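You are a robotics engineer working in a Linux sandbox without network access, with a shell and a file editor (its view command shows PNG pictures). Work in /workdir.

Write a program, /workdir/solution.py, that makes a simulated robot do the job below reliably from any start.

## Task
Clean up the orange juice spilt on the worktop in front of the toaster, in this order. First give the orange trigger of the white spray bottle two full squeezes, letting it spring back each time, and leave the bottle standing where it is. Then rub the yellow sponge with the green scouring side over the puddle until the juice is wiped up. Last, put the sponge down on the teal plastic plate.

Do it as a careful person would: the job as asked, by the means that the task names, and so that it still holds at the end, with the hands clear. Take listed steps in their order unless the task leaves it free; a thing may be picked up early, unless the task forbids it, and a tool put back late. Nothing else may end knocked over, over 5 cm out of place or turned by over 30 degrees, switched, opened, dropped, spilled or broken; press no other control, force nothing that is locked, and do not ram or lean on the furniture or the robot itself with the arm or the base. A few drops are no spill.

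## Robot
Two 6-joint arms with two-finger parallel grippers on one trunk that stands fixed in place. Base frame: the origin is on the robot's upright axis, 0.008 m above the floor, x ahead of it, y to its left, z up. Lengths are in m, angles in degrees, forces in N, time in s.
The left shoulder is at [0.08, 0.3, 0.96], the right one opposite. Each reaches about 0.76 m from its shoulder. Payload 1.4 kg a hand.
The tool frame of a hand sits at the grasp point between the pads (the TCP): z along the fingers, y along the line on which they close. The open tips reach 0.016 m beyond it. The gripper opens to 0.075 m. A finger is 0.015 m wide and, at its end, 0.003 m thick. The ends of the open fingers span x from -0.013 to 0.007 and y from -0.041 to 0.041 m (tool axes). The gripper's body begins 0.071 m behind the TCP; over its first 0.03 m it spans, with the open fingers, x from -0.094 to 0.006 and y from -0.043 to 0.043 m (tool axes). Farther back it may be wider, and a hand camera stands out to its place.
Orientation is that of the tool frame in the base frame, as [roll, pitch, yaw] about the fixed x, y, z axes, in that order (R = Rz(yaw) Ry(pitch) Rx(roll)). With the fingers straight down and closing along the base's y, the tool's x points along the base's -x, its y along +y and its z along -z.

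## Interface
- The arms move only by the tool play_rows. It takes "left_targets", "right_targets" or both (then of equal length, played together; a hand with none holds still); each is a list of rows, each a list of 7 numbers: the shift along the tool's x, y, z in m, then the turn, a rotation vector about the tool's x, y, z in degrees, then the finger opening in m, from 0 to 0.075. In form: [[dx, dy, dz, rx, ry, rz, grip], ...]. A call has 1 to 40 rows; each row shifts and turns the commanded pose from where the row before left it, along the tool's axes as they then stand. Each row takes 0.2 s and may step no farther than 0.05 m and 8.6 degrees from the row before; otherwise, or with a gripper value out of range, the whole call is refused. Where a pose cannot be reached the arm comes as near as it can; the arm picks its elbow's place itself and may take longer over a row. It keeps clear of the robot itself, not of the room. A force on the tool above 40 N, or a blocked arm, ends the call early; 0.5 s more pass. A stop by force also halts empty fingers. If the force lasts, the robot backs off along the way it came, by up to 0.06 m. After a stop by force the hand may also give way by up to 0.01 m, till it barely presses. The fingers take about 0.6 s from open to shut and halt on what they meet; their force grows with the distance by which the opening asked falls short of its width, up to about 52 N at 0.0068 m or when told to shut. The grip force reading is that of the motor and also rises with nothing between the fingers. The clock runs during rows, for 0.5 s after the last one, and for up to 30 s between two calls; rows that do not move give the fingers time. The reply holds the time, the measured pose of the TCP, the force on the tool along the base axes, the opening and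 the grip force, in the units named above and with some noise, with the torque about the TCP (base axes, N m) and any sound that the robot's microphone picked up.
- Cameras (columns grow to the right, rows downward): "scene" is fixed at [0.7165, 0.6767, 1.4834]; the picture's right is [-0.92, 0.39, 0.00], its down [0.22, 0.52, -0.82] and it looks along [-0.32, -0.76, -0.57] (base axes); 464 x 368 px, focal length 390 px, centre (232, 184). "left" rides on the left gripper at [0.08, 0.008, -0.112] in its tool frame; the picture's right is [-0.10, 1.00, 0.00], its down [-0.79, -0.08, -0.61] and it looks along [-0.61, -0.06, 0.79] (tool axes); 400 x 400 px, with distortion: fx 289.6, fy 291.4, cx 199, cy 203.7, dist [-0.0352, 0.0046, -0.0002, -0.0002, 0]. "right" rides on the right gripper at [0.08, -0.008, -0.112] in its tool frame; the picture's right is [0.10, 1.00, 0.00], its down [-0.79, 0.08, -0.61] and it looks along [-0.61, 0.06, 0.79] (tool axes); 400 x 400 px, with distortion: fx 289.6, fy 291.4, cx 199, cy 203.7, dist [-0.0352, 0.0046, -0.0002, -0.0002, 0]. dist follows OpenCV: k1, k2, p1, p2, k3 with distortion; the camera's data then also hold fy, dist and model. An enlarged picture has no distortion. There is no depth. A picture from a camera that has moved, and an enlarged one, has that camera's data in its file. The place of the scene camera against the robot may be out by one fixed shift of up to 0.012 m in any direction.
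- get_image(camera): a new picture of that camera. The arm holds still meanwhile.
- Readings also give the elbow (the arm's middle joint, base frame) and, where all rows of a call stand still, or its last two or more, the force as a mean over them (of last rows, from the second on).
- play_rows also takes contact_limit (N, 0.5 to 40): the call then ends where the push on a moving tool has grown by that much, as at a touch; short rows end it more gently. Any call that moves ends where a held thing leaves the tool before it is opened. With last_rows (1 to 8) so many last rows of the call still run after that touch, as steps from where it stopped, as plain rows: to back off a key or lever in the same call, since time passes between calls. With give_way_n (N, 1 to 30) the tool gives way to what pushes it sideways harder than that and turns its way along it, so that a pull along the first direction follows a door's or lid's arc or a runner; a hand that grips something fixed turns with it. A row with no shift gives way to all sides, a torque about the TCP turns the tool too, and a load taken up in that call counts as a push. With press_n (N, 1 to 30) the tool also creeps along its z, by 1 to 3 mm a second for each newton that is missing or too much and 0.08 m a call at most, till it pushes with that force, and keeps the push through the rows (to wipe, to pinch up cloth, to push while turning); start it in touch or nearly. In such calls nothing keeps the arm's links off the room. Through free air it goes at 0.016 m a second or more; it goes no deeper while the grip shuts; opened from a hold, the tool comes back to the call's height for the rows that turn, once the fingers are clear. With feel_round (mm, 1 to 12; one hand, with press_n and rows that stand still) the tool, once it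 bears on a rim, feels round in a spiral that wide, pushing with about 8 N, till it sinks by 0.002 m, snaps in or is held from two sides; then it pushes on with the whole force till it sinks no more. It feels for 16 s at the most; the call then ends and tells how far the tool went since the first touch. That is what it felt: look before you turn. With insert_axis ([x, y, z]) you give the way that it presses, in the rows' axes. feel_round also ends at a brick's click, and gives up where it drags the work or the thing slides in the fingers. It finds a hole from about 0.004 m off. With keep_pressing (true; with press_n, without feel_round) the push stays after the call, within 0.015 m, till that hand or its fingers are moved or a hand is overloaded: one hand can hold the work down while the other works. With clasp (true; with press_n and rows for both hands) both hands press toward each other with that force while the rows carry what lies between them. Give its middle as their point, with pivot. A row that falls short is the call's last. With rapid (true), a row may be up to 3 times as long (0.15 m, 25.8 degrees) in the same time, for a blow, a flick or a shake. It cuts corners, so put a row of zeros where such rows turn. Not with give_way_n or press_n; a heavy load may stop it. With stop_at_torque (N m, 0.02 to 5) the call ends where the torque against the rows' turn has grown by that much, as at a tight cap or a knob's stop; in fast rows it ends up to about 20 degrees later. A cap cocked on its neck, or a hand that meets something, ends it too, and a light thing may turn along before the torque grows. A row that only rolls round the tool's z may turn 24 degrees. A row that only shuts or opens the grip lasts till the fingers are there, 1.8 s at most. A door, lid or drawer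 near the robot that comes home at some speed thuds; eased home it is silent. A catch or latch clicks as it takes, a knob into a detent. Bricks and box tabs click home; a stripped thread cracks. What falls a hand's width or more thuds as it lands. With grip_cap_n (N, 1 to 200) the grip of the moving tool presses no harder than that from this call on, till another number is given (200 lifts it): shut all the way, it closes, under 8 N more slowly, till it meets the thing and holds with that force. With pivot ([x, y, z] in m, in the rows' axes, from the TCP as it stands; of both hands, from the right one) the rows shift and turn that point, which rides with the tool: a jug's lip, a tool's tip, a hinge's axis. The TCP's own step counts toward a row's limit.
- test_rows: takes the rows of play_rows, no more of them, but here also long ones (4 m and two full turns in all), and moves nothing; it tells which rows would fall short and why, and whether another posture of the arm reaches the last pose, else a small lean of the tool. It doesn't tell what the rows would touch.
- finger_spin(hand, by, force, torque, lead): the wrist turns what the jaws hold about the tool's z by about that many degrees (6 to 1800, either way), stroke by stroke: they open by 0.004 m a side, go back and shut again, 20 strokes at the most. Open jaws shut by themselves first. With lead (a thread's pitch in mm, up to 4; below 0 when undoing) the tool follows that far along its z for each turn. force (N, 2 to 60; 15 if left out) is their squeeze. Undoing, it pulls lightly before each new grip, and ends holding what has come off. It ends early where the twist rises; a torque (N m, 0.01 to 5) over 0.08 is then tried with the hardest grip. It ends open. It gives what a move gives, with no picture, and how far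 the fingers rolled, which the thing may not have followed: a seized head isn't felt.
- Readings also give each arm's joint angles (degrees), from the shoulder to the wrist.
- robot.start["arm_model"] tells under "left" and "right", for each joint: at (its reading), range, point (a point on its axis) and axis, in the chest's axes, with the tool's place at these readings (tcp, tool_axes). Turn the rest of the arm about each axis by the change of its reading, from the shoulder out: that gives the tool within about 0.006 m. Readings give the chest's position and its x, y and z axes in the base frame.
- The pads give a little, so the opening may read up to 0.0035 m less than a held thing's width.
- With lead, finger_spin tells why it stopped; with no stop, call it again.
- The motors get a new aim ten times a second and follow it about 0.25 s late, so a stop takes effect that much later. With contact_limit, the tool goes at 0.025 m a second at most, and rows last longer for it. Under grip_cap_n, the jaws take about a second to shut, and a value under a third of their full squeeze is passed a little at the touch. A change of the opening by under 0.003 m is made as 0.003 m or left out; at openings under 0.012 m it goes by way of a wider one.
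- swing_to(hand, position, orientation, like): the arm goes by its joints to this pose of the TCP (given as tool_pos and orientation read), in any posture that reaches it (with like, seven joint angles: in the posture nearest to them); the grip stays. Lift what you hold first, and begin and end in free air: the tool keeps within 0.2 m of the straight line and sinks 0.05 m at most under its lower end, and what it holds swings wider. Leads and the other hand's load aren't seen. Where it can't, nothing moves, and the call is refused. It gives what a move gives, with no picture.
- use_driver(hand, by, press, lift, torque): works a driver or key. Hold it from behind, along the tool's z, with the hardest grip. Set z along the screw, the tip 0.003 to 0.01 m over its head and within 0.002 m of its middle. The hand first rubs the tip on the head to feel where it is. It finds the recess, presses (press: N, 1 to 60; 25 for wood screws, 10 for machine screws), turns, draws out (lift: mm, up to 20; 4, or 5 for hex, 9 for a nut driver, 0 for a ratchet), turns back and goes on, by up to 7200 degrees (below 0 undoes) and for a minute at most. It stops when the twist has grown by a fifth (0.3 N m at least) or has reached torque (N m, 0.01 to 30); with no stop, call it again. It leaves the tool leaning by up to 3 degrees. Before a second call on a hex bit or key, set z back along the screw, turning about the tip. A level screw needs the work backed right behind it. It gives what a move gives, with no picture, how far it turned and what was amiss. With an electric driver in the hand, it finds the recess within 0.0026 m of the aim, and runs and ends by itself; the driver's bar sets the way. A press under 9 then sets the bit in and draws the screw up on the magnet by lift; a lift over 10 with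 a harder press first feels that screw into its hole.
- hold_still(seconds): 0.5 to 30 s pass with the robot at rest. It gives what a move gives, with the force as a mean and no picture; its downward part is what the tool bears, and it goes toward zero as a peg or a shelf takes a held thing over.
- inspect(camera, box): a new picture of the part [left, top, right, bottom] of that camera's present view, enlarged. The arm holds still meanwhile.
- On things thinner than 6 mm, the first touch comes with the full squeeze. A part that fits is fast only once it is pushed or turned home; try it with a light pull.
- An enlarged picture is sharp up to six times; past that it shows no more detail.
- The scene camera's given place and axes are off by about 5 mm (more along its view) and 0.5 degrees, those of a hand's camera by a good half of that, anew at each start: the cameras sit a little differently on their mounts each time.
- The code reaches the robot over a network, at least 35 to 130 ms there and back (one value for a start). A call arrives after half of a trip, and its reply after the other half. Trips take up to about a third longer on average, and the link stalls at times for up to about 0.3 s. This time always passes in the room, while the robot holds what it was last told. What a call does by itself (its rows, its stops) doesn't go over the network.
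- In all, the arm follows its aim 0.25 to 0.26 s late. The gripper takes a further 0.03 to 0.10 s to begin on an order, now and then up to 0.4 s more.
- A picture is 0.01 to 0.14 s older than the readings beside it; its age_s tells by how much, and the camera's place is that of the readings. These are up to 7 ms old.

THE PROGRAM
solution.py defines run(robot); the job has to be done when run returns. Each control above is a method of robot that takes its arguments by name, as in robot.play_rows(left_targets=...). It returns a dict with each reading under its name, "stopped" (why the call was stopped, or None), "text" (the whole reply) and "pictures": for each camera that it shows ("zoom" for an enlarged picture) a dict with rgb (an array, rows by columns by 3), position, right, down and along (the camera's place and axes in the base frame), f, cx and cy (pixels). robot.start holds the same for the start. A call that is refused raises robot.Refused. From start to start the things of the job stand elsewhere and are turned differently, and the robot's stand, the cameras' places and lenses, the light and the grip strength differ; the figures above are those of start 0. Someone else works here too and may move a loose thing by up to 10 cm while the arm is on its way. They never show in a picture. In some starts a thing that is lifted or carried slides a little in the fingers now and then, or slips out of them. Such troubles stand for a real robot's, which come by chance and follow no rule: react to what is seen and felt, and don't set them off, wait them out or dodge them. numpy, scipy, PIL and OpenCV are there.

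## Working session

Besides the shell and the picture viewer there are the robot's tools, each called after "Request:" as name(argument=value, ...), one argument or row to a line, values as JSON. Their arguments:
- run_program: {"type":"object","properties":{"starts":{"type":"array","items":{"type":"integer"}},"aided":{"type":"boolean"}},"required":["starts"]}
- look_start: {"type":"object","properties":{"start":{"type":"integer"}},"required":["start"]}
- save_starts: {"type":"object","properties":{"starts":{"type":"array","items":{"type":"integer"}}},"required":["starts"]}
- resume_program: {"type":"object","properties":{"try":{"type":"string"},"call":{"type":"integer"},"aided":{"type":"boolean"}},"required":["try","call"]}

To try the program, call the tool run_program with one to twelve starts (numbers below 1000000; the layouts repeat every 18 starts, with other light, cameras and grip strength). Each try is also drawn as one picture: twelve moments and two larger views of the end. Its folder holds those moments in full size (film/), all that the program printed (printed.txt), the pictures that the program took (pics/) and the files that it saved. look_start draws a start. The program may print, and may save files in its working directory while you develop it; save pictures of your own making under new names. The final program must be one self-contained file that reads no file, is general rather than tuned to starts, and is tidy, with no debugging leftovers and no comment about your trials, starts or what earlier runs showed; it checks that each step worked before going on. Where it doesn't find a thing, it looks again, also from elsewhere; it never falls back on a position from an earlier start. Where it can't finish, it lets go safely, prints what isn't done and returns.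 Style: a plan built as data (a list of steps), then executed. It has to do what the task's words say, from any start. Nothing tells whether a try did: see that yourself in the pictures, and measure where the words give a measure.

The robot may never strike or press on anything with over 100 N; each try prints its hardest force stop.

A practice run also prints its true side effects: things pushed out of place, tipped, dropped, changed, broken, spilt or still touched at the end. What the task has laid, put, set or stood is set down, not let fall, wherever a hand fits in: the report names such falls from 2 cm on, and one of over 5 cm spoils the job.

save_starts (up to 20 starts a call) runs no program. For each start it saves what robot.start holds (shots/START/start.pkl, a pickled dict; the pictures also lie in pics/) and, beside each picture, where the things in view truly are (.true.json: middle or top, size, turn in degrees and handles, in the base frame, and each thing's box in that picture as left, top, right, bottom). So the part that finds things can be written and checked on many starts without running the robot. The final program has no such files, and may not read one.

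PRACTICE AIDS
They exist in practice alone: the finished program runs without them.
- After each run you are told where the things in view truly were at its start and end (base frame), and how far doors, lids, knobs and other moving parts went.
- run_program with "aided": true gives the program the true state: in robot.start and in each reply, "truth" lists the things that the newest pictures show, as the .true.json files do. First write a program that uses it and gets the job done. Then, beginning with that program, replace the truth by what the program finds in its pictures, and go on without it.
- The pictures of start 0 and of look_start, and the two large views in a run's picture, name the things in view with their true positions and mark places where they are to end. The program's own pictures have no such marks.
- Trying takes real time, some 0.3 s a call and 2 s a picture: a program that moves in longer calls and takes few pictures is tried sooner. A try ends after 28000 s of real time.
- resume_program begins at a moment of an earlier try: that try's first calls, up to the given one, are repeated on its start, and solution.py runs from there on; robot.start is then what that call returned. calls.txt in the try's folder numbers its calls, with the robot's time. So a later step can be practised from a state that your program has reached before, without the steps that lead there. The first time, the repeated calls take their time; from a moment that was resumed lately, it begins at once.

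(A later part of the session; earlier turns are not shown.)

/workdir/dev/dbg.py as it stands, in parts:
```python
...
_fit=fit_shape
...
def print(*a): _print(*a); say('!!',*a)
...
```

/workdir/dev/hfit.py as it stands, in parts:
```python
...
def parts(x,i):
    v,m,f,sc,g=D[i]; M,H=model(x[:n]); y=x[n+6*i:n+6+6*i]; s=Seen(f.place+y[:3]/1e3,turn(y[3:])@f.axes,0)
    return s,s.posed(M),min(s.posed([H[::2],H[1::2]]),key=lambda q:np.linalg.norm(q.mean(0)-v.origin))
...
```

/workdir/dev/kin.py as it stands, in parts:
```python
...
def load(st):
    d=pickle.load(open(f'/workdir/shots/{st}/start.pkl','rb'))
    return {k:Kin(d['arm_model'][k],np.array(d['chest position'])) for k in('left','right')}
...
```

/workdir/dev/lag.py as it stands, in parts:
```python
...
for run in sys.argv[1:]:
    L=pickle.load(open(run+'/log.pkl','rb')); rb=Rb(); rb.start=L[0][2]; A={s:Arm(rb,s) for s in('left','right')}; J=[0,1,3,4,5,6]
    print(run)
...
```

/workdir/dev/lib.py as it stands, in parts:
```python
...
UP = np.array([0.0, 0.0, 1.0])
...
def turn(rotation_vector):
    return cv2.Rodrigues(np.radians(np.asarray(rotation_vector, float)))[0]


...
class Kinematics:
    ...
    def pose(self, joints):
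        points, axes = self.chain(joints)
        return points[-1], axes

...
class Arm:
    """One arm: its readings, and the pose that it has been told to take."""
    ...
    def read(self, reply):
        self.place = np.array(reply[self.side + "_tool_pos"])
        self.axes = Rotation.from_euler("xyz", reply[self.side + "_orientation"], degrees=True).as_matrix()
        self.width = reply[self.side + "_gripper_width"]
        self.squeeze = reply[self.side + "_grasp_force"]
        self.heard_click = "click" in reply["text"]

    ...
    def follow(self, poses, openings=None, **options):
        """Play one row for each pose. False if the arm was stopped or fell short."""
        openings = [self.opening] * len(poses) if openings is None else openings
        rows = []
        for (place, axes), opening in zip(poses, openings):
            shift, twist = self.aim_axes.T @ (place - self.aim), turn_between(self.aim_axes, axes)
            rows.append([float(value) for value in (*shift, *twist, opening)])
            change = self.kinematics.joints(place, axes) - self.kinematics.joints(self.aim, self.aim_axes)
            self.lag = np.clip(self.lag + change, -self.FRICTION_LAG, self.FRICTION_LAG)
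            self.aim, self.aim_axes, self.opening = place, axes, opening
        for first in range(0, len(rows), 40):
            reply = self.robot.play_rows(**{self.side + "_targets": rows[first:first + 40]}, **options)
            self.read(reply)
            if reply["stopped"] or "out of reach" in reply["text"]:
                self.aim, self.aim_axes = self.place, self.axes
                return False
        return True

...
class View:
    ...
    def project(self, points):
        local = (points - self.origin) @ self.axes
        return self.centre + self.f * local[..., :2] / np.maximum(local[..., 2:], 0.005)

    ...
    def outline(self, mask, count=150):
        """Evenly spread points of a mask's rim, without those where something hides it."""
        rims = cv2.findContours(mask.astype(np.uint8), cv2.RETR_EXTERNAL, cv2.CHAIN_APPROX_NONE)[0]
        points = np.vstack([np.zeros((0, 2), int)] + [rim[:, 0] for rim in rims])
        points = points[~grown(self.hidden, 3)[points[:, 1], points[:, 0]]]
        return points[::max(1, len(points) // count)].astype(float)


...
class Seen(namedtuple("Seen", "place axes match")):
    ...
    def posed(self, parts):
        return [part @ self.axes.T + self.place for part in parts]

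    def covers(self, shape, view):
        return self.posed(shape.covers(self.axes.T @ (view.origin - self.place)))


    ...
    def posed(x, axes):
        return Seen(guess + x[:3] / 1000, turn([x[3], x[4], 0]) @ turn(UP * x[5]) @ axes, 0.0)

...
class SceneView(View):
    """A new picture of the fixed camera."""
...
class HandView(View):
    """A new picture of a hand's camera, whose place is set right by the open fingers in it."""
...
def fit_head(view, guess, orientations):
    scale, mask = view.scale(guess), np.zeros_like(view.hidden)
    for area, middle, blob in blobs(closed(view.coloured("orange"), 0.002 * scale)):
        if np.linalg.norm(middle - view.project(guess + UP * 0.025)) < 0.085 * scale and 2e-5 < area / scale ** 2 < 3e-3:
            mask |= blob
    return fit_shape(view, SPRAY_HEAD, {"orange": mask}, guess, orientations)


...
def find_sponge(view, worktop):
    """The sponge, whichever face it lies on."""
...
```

View /workdir/runs/013_start17/film.png

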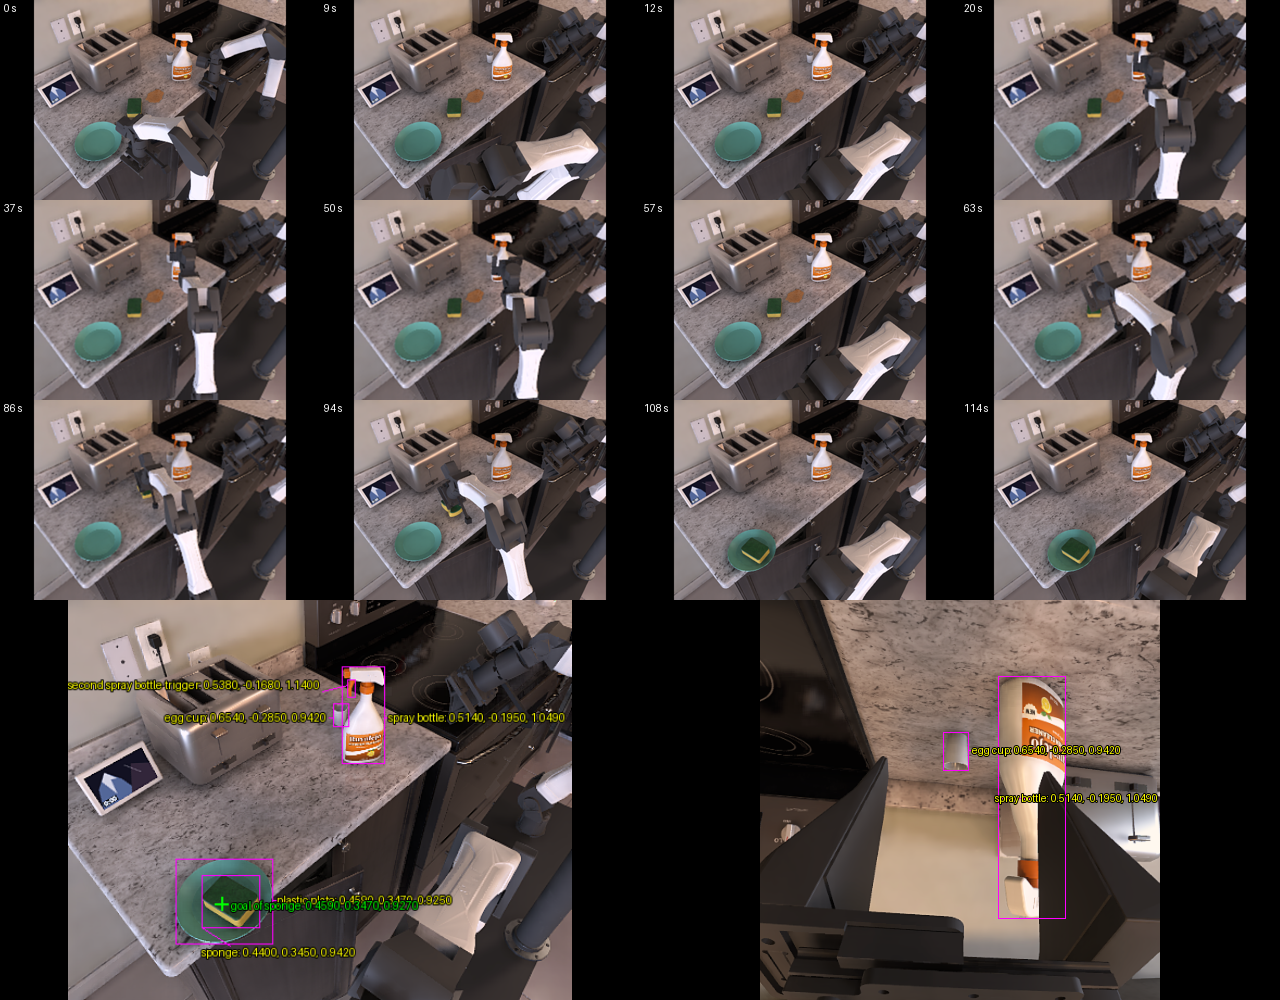

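```bash
cd /workdir; cat > dev/tv.sh <<'EOF'
sed 's/ F \[[^]]*\]//; s/; the commanded pose.*//' $1/trace.txt | cut -c1-190 | awk '/get_image|inspect/{p=$1; next} /^   >/{print p $0; next} {print}'
EOF
sh dev/tv.sh runs/013_start0 | sed -n '8,75p' | grep -v "w 0.075"; echo; sh dev/tv.sh runs/013_start9 | sed -n '8,100p' | grep -v "w 0.075.*\]   $"; ls runs/013_start0/pics | head -40 | tr '\n' ' '; ls runs/013_start9/pics | head -40 | tr '\n' ' '
```

```text
#8   > fit plate S [0.6329 0.2464 0.9013] yaw -2.7 up [-0.  0.  1.] m 0.99  0.0s | [0.623, 0.242, 0.913] 7.0 0
#10   > fit spray bottle S [ 0.5337 -0.3088  1.1079] yaw 49.6 up [-0. -0.  1.] m 0.96  0.7s | [0.528, -0.313, 1.037] -130.0 0
== put the fingers round the trigger
#13   > fit spray bottle S [ 0.5341 -0.3075  1.1084] yaw 49.8 up [-0. -0.  1.] m 0.96  0.6s | [0.528, -0.313, 1.037] -130.0 0
#16   > fit spray bottle H [ 0.5325 -0.3145  1.1029] yaw 46.7 up [-0.03  0.02  1.  ] m 0.95 pad [ 16.9 106.1   1.3] 0.1s | [0.528, -0.313, 1.037] -130.0 0
#19   > fit spray bottle H [ 0.5328 -0.3128  1.1045] yaw 46.9 up [-0.03  0.02  1.  ] m 0.94 pad [ 13.5  34.  -15.8] 0.1s | [0.528, -0.313, 1.037] -130.0 0
#23   > fit spray bottle H [ 0.5326 -0.3147  1.1046] yaw 46.4 up [-0.03  0.02  1.  ] m 0.94 pad [ 15.2  36.  -13.3] 0.1s | [0.528, -0.313, 1.037] -130.0 0
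#25   > fit spray bottle H [ 0.5304 -0.312   1.1019] yaw 44.1 up [-0.05  0.02  1.  ] m 0.61 pad [ 13.5  -3.1 -11.1] 0.2s | [0.528, -0.313, 1.037] -130.0 0
!! put the fingers round the trigger: the spray head is not where it was seen
#30   > fit spray bottle S [ 0.5328 -0.3133  1.1062] yaw 49.4 up [-0. -0.  1.] m 0.96  0.7s | [0.528, -0.313, 1.037] -130.0 0
#33   > fit spray bottle H [ 0.5334 -0.3162  1.1034] yaw 47.8 up [-0.02  0.03  1.  ] m 0.92 pad [ 11.  105.7   2.9] 0.1s | [0.528, -0.313, 1.037] -130.0 0
#37   > fit spray bottle H [ 0.5324 -0.3152  1.104 ] yaw 46.3 up [-0.03  0.02  1.  ] m 0.94 pad [ 14.9  33.4 -18.5] 0.1s | [0.528, -0.313, 1.037] -130.0 0
#41   > fit spray bottle H [ 0.532  -0.3137  1.1042] yaw 46.8 up [-0.03  0.02  1.  ] m 0.94 pad [ 12.7  33.1 -12.5] 0.1s | [0.528, -0.313, 1.037] -130.0 0
#44   > fit spray bottle H [ 0.5307 -0.3129  1.1034] yaw 45.7 up [-0.04  0.03  1.  ] m 0.67 pad [ 15.3  -1.3 -13. ] 0.2s | [0.528, -0.313, 1.037] -130.0 0
== give the trigger its first squeeze
#45 t=66.3 r n=10 [0.5315, -0.3053, 1.0875] w 0.0427 20.8 q [18, 14, 0, 123, -67, 149, -19]   ['heard: click']
#47   > fit spray bottle H [ 0.5312 -0.3092  1.1012] yaw 44.9 up [-0.06  0.03  1.  ] m 0.68 pad [ 11.2  -3.3 -15. ] 0.2s | [0.529, -0.311, 1.037] -128.0 0
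== give the trigger its second squeeze
#51 t=75.2 r n=10 [0.533, -0.2995, 1.0849] w 0.0448 7.9 q [19, 18, 0, 122, -74, 152, -23]  stopped in row 7 (right hand): the held thing left the tool
#52 t=78.6 r n=13 [0.5413, -0.2936, 1.0882] w 0.0748 0.0 q [20, 19, 0, 119, -73, 152, -23]   
#53   > fit spray bottle H [ 0.5334 -0.3064  1.1006] yaw 47.1 up [-0.04  0.03  1.  ] m 0.58 pad [ 14.5  -4.3 -11.2] 0.1s | [0.531, -0.309, 1.037] -127.0 0
!! give the trigger its second squeeze: the spray head is not where it was seen
#54 t=80.2 r n=2 [0.5372, -0.2947, 1.0857] w 0.0748 0.0 q [20, 19, 0, 120, -76, 152, -21]   
#55 t=81.0 r n=1 [0.5365, -0.2944, 1.0855] w 0.0748 0.0 q [20, 19, 0, 120, -75, 153, -22]   
#56 t=81.7 r n=1 [0.5359, -0.2946, 1.0903] w 0.0748 0.1 q [20, 18, 0, 120, -76, 153, -22]   
#57 t=84.6 r n=10 [0.5307, -0.3012, 1.0895] w 0.0418 16.1 q [19, 17, 0, 122, -74, 152, -24]   ['heard: click']
#58 t=87.8 r n=13 [0.5355, -0.2918, 1.0958] w 0.0748 0.0 q [20, 18, 0, 120, -76, 152, -22]   ['heard: click']
#59   > fit spray bottle H [ 0.5374 -0.3064  1.1051] yaw 51.0 up [-0.03  0.    1.  ] m 0.82 pad [ 9.3  3.1 -7.7] 0.1s | [0.533, -0.307, 1.037] -126.0 0
== leave the bottle standing
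#60 t=90.1 r n=6 [0.4679, -0.231, 1.0772] w 0.0748 0.1 q [33, 13, 0, 131, -85, 162, -33]   
#61 t=98.7 r n=40 [0.2964, -0.2203, 1.087] w 0.0748 0.0 q [18, -33, 0, 112, 55, 90, 0]   
#62 t=100.5 r n=6 [0.3092, -0.3009, 1.0863] w 0.0748 0.0 q [-1, -32, 0, 112, 55, 89, 0]   
#64   > fit spray bottle S [ 0.5387 -0.3017  1.1082] yaw 53.6 up [-0. -0.  1.] m 0.95  0.7s | [0.533, -0.307, 1.037] -126.0 0
== pick up the sponge
#66   > fit sponge S [0.4505 0.0157 0.9317] yaw 135.7 up [ 0. -0.  1.] m 0.94  0.1s | [0.433, -0.009, 0.918]  
#68   > fit plate S [0.6328 0.2459 0.9006] yaw -1.4 up [-0.  0.  1.] m 0.99  0.0s | [0.623, 0.242, 0.913] 7.0 0
#70   > fit sponge H [ 0.4261 -0.0026  0.9248] yaw -45.4 up [ 0.01 -0.03  1.  ] m 0.96  0.1s | [0.433, -0.009, 0.918]  
#72   > fit sponge H [ 0.4271 -0.0032  0.919 ] yaw 135.4 up [ 0.07 -0.1   0.99] m 0.6  0.2s | [0.433, -0.009, 0.918]  
#72   > fit sponge H [ 0.456  -0.0366  0.8901] yaw 44.9 up [ 0.71 -0.71  0.01] m 0.52  0.3s | [0.433, -0.009, 0.918]  
#72   > fit sponge H [ 0.4532 -0.0341  0.8933] yaw 45.5 up [-0.71  0.7   0.08] m 0.42  0.1s | [0.433, -0.009, 0.918]  
#72   > fit sponge H [ 0.4257 -0.0031  0.929 ] yaw 133.6 up [ 0.05 -0.05 -1.  ] m 0.4  0.2s | [0.433, -0.009, 0.918]  

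#9   > fit plate S [0.5427 0.292  0.908 ] yaw 0.8 up [-0. -0.  1.] m 0.99  0.0s | [0.542, 0.284, 0.917] -13.0 0
#11   > fit spray bottle S [ 0.5896 -0.2794  1.1105] yaw 48.7 up [-0. -0.  1.] m 0.95  0.8s | [0.589, -0.285, 1.041] -131.0 0
== put the fingers round the trigger
#14   > fit spray bottle S [ 0.5896 -0.2795  1.1103] yaw 48.7 up [-0. -0.  1.] m 0.95  0.8s | [0.589, -0.285, 1.041] -131.0 0
#17   > fit spray bottle H [ 0.5655 -0.2872  1.1246] yaw 45.4 up [-0.03  0.03  1.  ] m 0.95 pad [ 30.5  90.2 -19.5] 0.2s | [0.589, -0.285, 1.041] -131.0 0
#20   > fit spray bottle H [ 0.5653 -0.2881  1.1255] yaw 44.0 up [-0.05  0.04  1.  ] m 0.9 pad [ 14.7  35.7 -14.2] 0.1s | [0.589, -0.285, 1.041] -131.0 0
#24   > fit spray bottle H [ 0.5643 -0.2863  1.1262] yaw 42.1 up [-0.04  0.06  1.  ] m 0.56 pad [ 14.9  -1.9 -16.2] 0.2s | [0.589, -0.285, 1.041] -131.0 0
!! put the fingers round the trigger: the spray head is not where it was seen
#29   > fit spray bottle S [ 0.5897 -0.2795  1.1103] yaw 48.7 up [-0. -0.  1.] m 0.95  0.8s | [0.589, -0.285, 1.041] -131.0 0
#32   > fit spray bottle H [ 0.5649 -0.2877  1.1238] yaw 45.2 up [-0.03  0.03  1.  ] m 0.94 pad [ 30.2  91.1 -17.1] 0.1s | [0.589, -0.285, 1.041] -131.0 0
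#36   > fit spray bottle H [ 0.5648 -0.2863  1.1266] yaw 44.7 up [-0.04  0.03  1.  ] m 0.91 pad [ 13.7  34.1 -16.4] 0.1s | [0.589, -0.285, 1.041] -131.0 0
#38   > fit spray bottle H [ 0.5647 -0.2856  1.1254] yaw 44.2 up [-0.04  0.04  1.  ] m 0.88 pad [ 13.7  33.8 -11.2] 0.1s | [0.589, -0.285, 1.041] -131.0 0
#41   > fit spray bottle H [ 0.5654 -0.2866  1.1267] yaw 44.5 up [-0.03  0.03  1.  ] m 0.7 pad [ 15.2   1.3 -13.3] 0.1s | [0.589, -0.285, 1.041] -131.0 0
== give the trigger its first squeeze
#42 t=64.7 r n=10 [0.5664, -0.2749, 1.1092] w 0.045 9.1 q [21, 23, 0, 108, -66, 154, -26]  stopped in row 7 (right hand): the held thing left the tool
#43 t=67.9 r n=13 [0.5691, -0.271, 1.1148] w 0.0747 0.0 q [21, 23, 0, 107, -66, 154, -23]   
#44   > fit spray bottle H [ 0.5658 -0.2824  1.1249] yaw 44.9 up [-0.06  0.02  1.  ] m 0.73 pad [10.  -1.6 -9. ] 0.1s | [0.59, -0.283, 1.041] -129.0 0
!! give the trigger its first squeeze: its check did not hold
#45 t=69.3 r n=1 [0.5702, -0.2684, 1.1135] w 0.0747 0.0 q [22, 24, 0, 106, -68, 155, -23]   
#46 t=70.0 r n=1 [0.5718, -0.2674, 1.11] w 0.0747 0.0 q [22, 24, 0, 106, -67, 155, -23]   
#47 t=72.8 r n=10 [0.5693, -0.271, 1.1084] w 0.0447 9.4 q [21, 24, 0, 107, -66, 154, -25]  stopped in row 7 (right hand): the held thing left the tool
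#49   > fit spray bottle H [ 0.5668 -0.279   1.1264] yaw 46.7 up [-0.04  0.04  1.  ] m 0.65 pad [ 15.4  -2.3 -16.7] 0.2s | [0.591, -0.28, 1.041] -127.0 0
!! give the trigger its first squeeze: its check did not hold
#52 t=81.3 r n=10 [0.5658, -0.2694, 1.1114] w 0.0425 19.3 q [21, 22, 0, 109, -66, 152, -25]   ['heard: click']
#53 t=84.9 r n=13 [0.5686, -0.263, 1.1171] w 0.075 0.1 q [22, 22, 0, 108, -66, 152, -24]   ['heard: click']
#54   > fit spray bottle H [ 0.5684 -0.2777  1.1272] yaw 51.1 up [-0.06  0.03  1.  ] m 0.78 pad [10.9  1.8 -8.5] 0.1s | [0.591, -0.277, 1.041] -123.0 0
== give the trigger its second squeeze
#58 t=90.9 r n=10 [0.5689, -0.2715, 1.1123] w 0.0423 19.6 q [20, 19, 0, 111, -61, 148, -20]   ['heard: click']
#59 t=94.1 r n=13 [0.5721, -0.2618, 1.1175] w 0.0747 0.0 q [21, 20, 0, 110, -62, 147, -18]   ['heard: click']
#60   > fit spray bottle H [ 0.5708 -0.2762  1.1292] yaw 53.9 up [-0.06  0.04  1.  ] m 0.78 pad [ 12.    0.3 -10.2] 0.1s | [0.593, -0.274, 1.041] -121.0 0
== leave the bottle standing
#61 t=96.7 r n=7 [0.5016, -0.2059, 1.1105] w 0.0747 0.0 q [34, 21, 0, 115, -88, 164, -40]   
#62 t=105.3 r n=40 [0.2822, -0.1871, 1.0952] w 0.0747 0.0 q [27, -32, 0, 110, 56, 90, 0]   
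#63 t=107.5 r n=8 [0.3084, -0.3004, 1.094] w 0.0747 0.0 q [-1, -32, 0, 110, 57, 89, -1]   
#65   > fit spray bottle S [ 0.5946 -0.2704  1.1092] yaw 58.3 up [ 0. -0.  1.] m 0.95  0.7s | [0.593, -0.274, 1.041] -121.0 0
== pick up the sponge
#67   > fit sponge S [0.6639 0.0768 0.9499] yaw 65.7 up [-0. -0.  1.] m 0.99  0.1s | [0.679, 0.055, 0.922]  
#69   > fit plate S [0.5427 0.2919 0.9078] yaw 0.2 up [-0. -0.  1.] m 0.99  0.0s | [0.542, 0.284, 0.917] -13.0 0
#71   > fit sponge H [0.6726 0.0573 0.9282] yaw 62.3 up [-0.02 -0.04  1.  ] m 0.96  0.1s | [0.679, 0.055, 0.922]  
#73   > fit sponge H [0.6813 0.0583 0.9213] yaw 64.5 up [ 0.16 -0.14  0.98] m 0.88  0.2s | [0.679, 0.055, 0.922]  
#74 t=117.6 l n=3 [0.6479, 0.0554, 0.9782] w 0.04 0.1 q [27, 49, 0, 51, 26, 110, 13]   
#75 t=119.0 l n=4 [0.6812, 0.0557, 0.9603] w 0.04 0.1 q [24, 59, 0, 38, 28, 105, 11]   
#76 t=126.2 l n=33 [0.567, 0.0958, 0.9685] w 0.04 0.0 q [16, 48, 0, 44, 60, 61, -43]   
#79   > fit sponge H [0.5673 0.1103 0.929 ] yaw 4.9 up [-0.06  0.    1.  ] m 0.98  0.1s | [0.564, 0.105, 0.922]  
#82   > fit sponge H [0.5532 0.1061 0.9192] yaw 3.4 up [ 0.17 -0.02  0.99] m 0.71  0.2s | [0.564, 0.105, 0.922]  
#82   > fit sponge H [0.5899 0.1042 0.8944] yaw 91.8 up [1.   0.03 0.02] m 0.53  0.1s | [0.564, 0.105, 0.922]  
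#82   > fit sponge H [0.5882 0.1044 0.8964] yaw 93.5 up [-0.99 -0.06  0.08] m 0.42  0.1s | [0.564, 0.105, 0.922]  
#82   > fit sponge H [0.5531 0.1067 0.9311] yaw 4.5 up [ 0.06  0.05 -1.  ] m 0.4  0.2s | [0.564, 0.105, 0.922]  
#82   > fit sponge H [0.5295 0.1055 0.8989] yaw 85.2 up [0.99 0.11 0.  ] m 0.38  0.2s | [0.564, 0.105, 0.922]  
#82   > fit sponge H [0.5309 0.1039 0.9533] yaw -75.2 up [ 1.    0.07 -0.01] m 0.27  0.3s | [0.564, 0.105, 0.922]  
#85   > fit sponge H [0.5954 0.1021 0.8949] yaw 92.0 up [ 0.06 -0.01  1.  ] m 0.55  0.2s | [0.564, 0.105, 0.922]  
#85   > fit sponge H [0.5867 0.1025 0.8871] yaw 99.6 up [0.99 0.17 0.  ] m 0.26  0.2s | [0.564, 0.105, 0.922]  
#85   > fit sponge H [0.5865 0.1027 0.8917] yaw 102.2 up [-0.97 -0.22  0.08] m 0.21  0.3s | [0.564, 0.105, 0.922]  
#85   > fit sponge H [0.5962 0.1021 0.8966] yaw 91.7 up [ 0.05  0.02 -1.  ] m 0.02  0.2s | [0.564, 0.105, 0.922]  
#85   > fit sponge H [0.5294 0.1018 0.9557] yaw 96.7 up [ 1.    0.08 -0.  ] m 0.13  0.2s | [0.564, 0.105, 0.922]  
#85   > fit sponge H [0.5478 0.1044 0.9439] yaw -34.1 up [-0.65 -0.76  0.01] m 0.13  0.3s | [0.564, 0.105, 0.922]  
!! pick up the sponge: the sponge is not where it was seen
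#89   > fit sponge S [0.5534 0.1239 0.9487] yaw 7.7 up [ 0. -0.  1.] m 0.97  0.1s | [0.564, 0.105, 0.922]  
000_left.json 000_left.png 000_right.json 000_right.png 000_scene.json 000_scene.png 006_scene.json 006_scene.png 007_zoom.json 007_zoom.png 008_scene.json 008_scene.png 009_zoom.json 009_zoom.png 010_scene.json 010_scene.png 011_zoom.json 011_zoom.png 012_scene.json 012_scene.png 013_scene.json 013_scene.png 014_zoom.json 014_zoom.png 018_right.json 018_right.png 021_right.json 021_right.png 026_right.json 026_right.png 028_right.json 028_right.png 034_scene.json 034_scene.png 035_zoom.json 035_zoom.png 039_right.json 039_right.png 044_right.json 044_right.png 000_left.json 000_left.png 000_right.json 000_right.png 000_scene.json 000_scene.png 006_scene.json 006_scene.png 007_zoom.json 007_zoom.png 009_scene.json 009_scene.png 010_zoom.json 010_zoom.png 011_scene.json 011_scene.png 012_zoom.json 012_zoom.png 013_scene.json 013_scene.png 014_scene.json 014_scene.png 015_zoom.json 015_zoom.png 019_right.json 019_right.png 022_right.json 022_right.png 027_right.json 027_right.png 032_scene.json 032_scene.png 033_zoom.json 033_zoom.png 037_right.json 037_right.png 042_right.json 042_right.png 044_right.json 044_right.png 
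```

```bash
cd /workdir/dev; cat > rp.py <<'EOF'
import pickle,sys,glob
import lib
from lib import *
np.set_printoptions(suppress=True,linewidth=220,precision=4)
class RR:
    def __init__(s,L): s.start=L[0][2]
    def get_image(s,**k): return s.cur
    inspect=get_image
def views(run,want=None):
    L=pickle.load(open(glob.glob(f'/workdir/runs/{run}')[0]+'/log.pkl','rb')); r=RR(L); arms=[Arm(r,'left'),Arm(r,'right')]; cast={}
    for i,(n,k,rep) in enumerate(L):
        if want is not None and i>max(want): break
        if n=='play_rows':
            for a in arms: a.read(rep)
        if n in('get_image','inspect'):
            r.cur=rep; c=k['camera']; box=k.get('box')
            if want is not None and i not in want and (box or c=='scene' and not any(0<w-i<5 for w in want)): continue
            v=SceneView(r,arms,box,cast.get(c) if box else None) if c=='scene' else HandView(arms[c=='right'],box,cast.get(c) if box else None)
            cast[c]=v.cast; v.rep=rep
            if want is None or i in want: yield i,v
def thing(r,name): return next((t for t in r.get('truth') or [] if t['name'].endswith(name)),None)
def draw(v,masks=(),parts=(),label='',k=1.5):
    im=np.clip((np.exp(v.logs)-8)*1.15,0,255).astype(np.uint8)[...,::-1].copy(); im[v.hidden]//=2
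    im=cv2.resize(im,None,fx=k,fy=k,interpolation=cv2.INTER_CUBIC)
    for m,c in zip(masks,[(255,255,0),(255,0,255),(0,255,0)]):
        for p in v.outline(m,5000): im[int((p[1]+.5)*k),int((p[0]+.5)*k)]=c
    for p in parts:
        px=(v.project(p)+.5)*k; cv2.polylines(im,[cv2.convexHull(px.astype(np.int32))],True,(0,0,255),1)
    c=np.zeros((int(400*k),int(400*k),3),np.uint8); o=(im.shape[1]-c.shape[1])//2; im=im[:,o:o+c.shape[1]]; c[:im.shape[0]]=im
    cv2.putText(c,label,(3,16),0,.55,(0,255,0),1); return c
def save(ims,cols,out='/workdir/dev/t.png'):
    ims=list(ims)
    while len(ims)%cols: ims.append(np.zeros_like(ims[0]))
    cv2.imwrite(out,np.vstack([np.hstack(ims[i:i+cols]) for i in range(0,len(ims),cols)]))
FITS=[]; _fit=lib.fit_shape
def spy(view,shape,masks,guess,ors,*a,**k):
    g=lib.GOOD_MATCH; lib.GOOD_MATCH=-1; f=_fit(view,shape,masks,guess,ors,*a,**k); lib.GOOD_MATCH=g
    FITS.append((view,shape,masks,f)); return f if f and f.match>g else None
lib.fit_shape=spy
def drawfit(e,label='',k=1.5):
    v,sh,m,f=e
    return draw(v,m.values(),[p for ps in sh.parts.values() for p in f.posed(ps)]+f.covers(sh,v) if f else [],label+(f' m={f.match:.2f}' if f else ''),k)
EOF
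cat > q2.py <<'EOF'
from rp import *
ims=[]
for run,hs,ss,g,yaw in(('013_start0',[25,53],[72],[.5326,-.3147,1.1046],46),('013_start9',[24],[82,85],[.5653,-.2881,1.1255],44)):
    for i,v in views(run,hs+ss):
        FITS.clear()
        if i in hs: fit_head(v,np.array(g),[turn(UP*yaw)])
        else: find_sponge(v,.905)
        ims.append(drawfit(FITS[0],f'{run} {i}'))
save(ims,3)
EOF
python3 q2.py
```

```text
(no output)
```

View /workdir/dev/t.png

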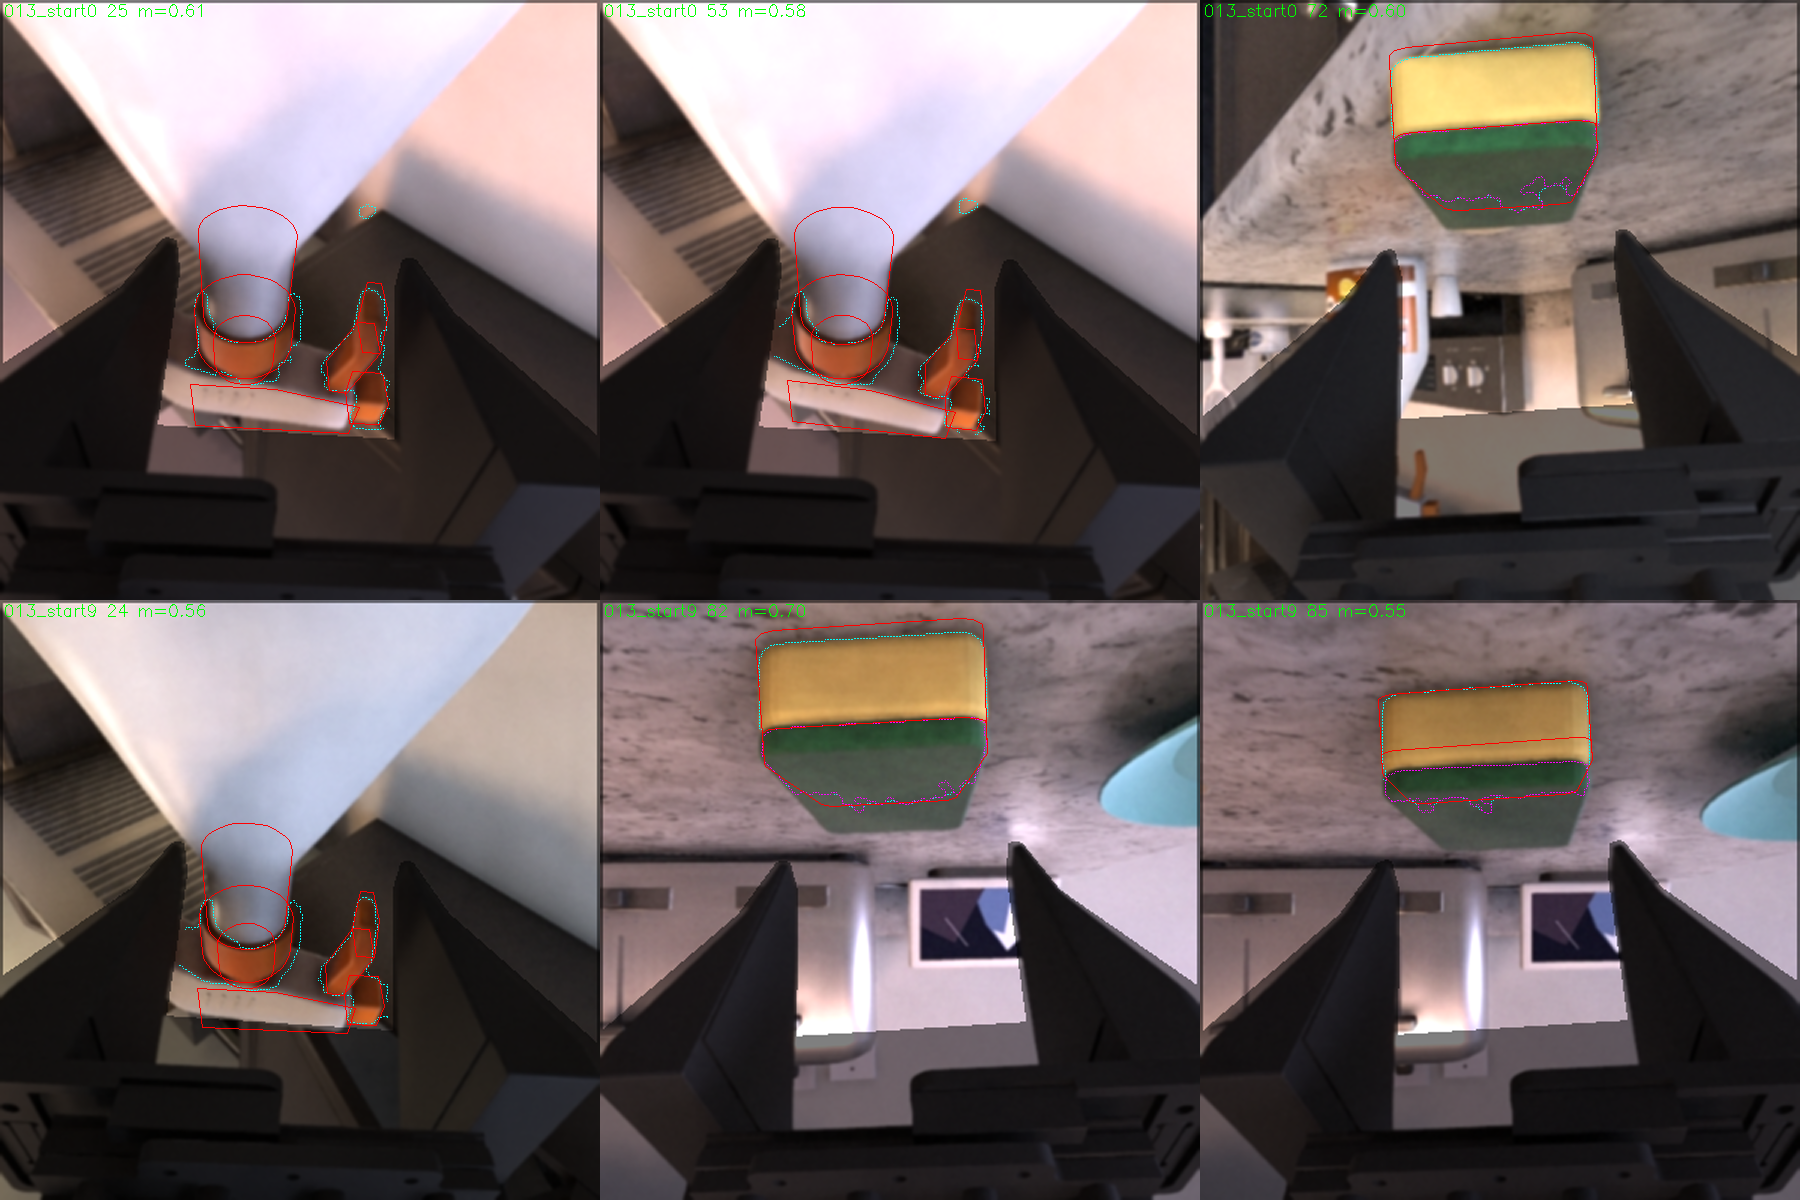

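```bash
cd /workdir/dev; cat > q2.py <<'EOF'
from rp import *
ims=[]
def heat(a,lo,hi): return cv2.applyColorMap(np.clip((a-lo)/(hi-lo)*255,0,255).astype(np.uint8),cv2.COLORMAP_TURBO)
for run,hs,ss in(('013_start0',[25],[72]),('013_start9',[24],[73,82,85])):
    for i,v in views(run,hs+ss):
        if i in hs: ims+=[draw(v,k=1),heat(v.red,0,1),heat(v.red-v.blue,0,1.5)]
        else:
            ims+=[draw(v,k=1),heat(-v.red,-.1,.3),heat(-v.blue,-.1,.3)]
            print(i,np.round(v.cast,2),v.red[70:190:8,190].round(2),v.blue[70:190:8,190].round(2),sep='\n')
save(ims,6)
EOF
python3 q2.py
```

```text
72
[ 0.11 -0.04]
[ 0.03  0.03 -0.45 -0.69 -0.35 -0.23 -0.23 -0.2  -0.2  -0.21 -0.13  0.01 -0.01 -0.01 -0.02]
[-0.45 -0.44 -0.27 -0.33 -0.23 -0.19 -0.19 -0.14 -0.14 -0.13 -0.14 -0.01  0.02  0.02  0.01]
73
[0.14 0.02]
[ 0.06  0.07  0.06  0.05 -0.48 -0.6  -0.26 -0.16 -0.15 -0.01 -0.01 -0.03 -0.02  0.   -0.06]
[-0.47 -0.47 -0.47 -0.45 -0.26 -0.31 -0.16 -0.09 -0.1   0.    0.01 -0.08 -0.08 -0.07 -0.01]
82
[0.12 0.05]
[ 0.12  0.1  -0.54 -0.54 -0.22 -0.2  -0.21 -0.21 -0.2  -0.19 -0.16  0.    0.01 -0.01 -0.02]
[-0.58 -0.52 -0.4  -0.42 -0.19 -0.16 -0.15 -0.17 -0.16 -0.13 -0.12  0.02  0.02  0.03  0.03]
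85
[0.12 0.05]
[ 0.14  0.13  0.13  0.14  0.13 -0.23 -0.62 -0.29 -0.2  -0.2  -0.19 -0.15 -0.06  0.01  0.01]
[-0.57 -0.58 -0.57 -0.56 -0.57 -0.46 -0.44 -0.24 -0.15 -0.12 -0.11 -0.11 -0.07  0.03  0.03]
```

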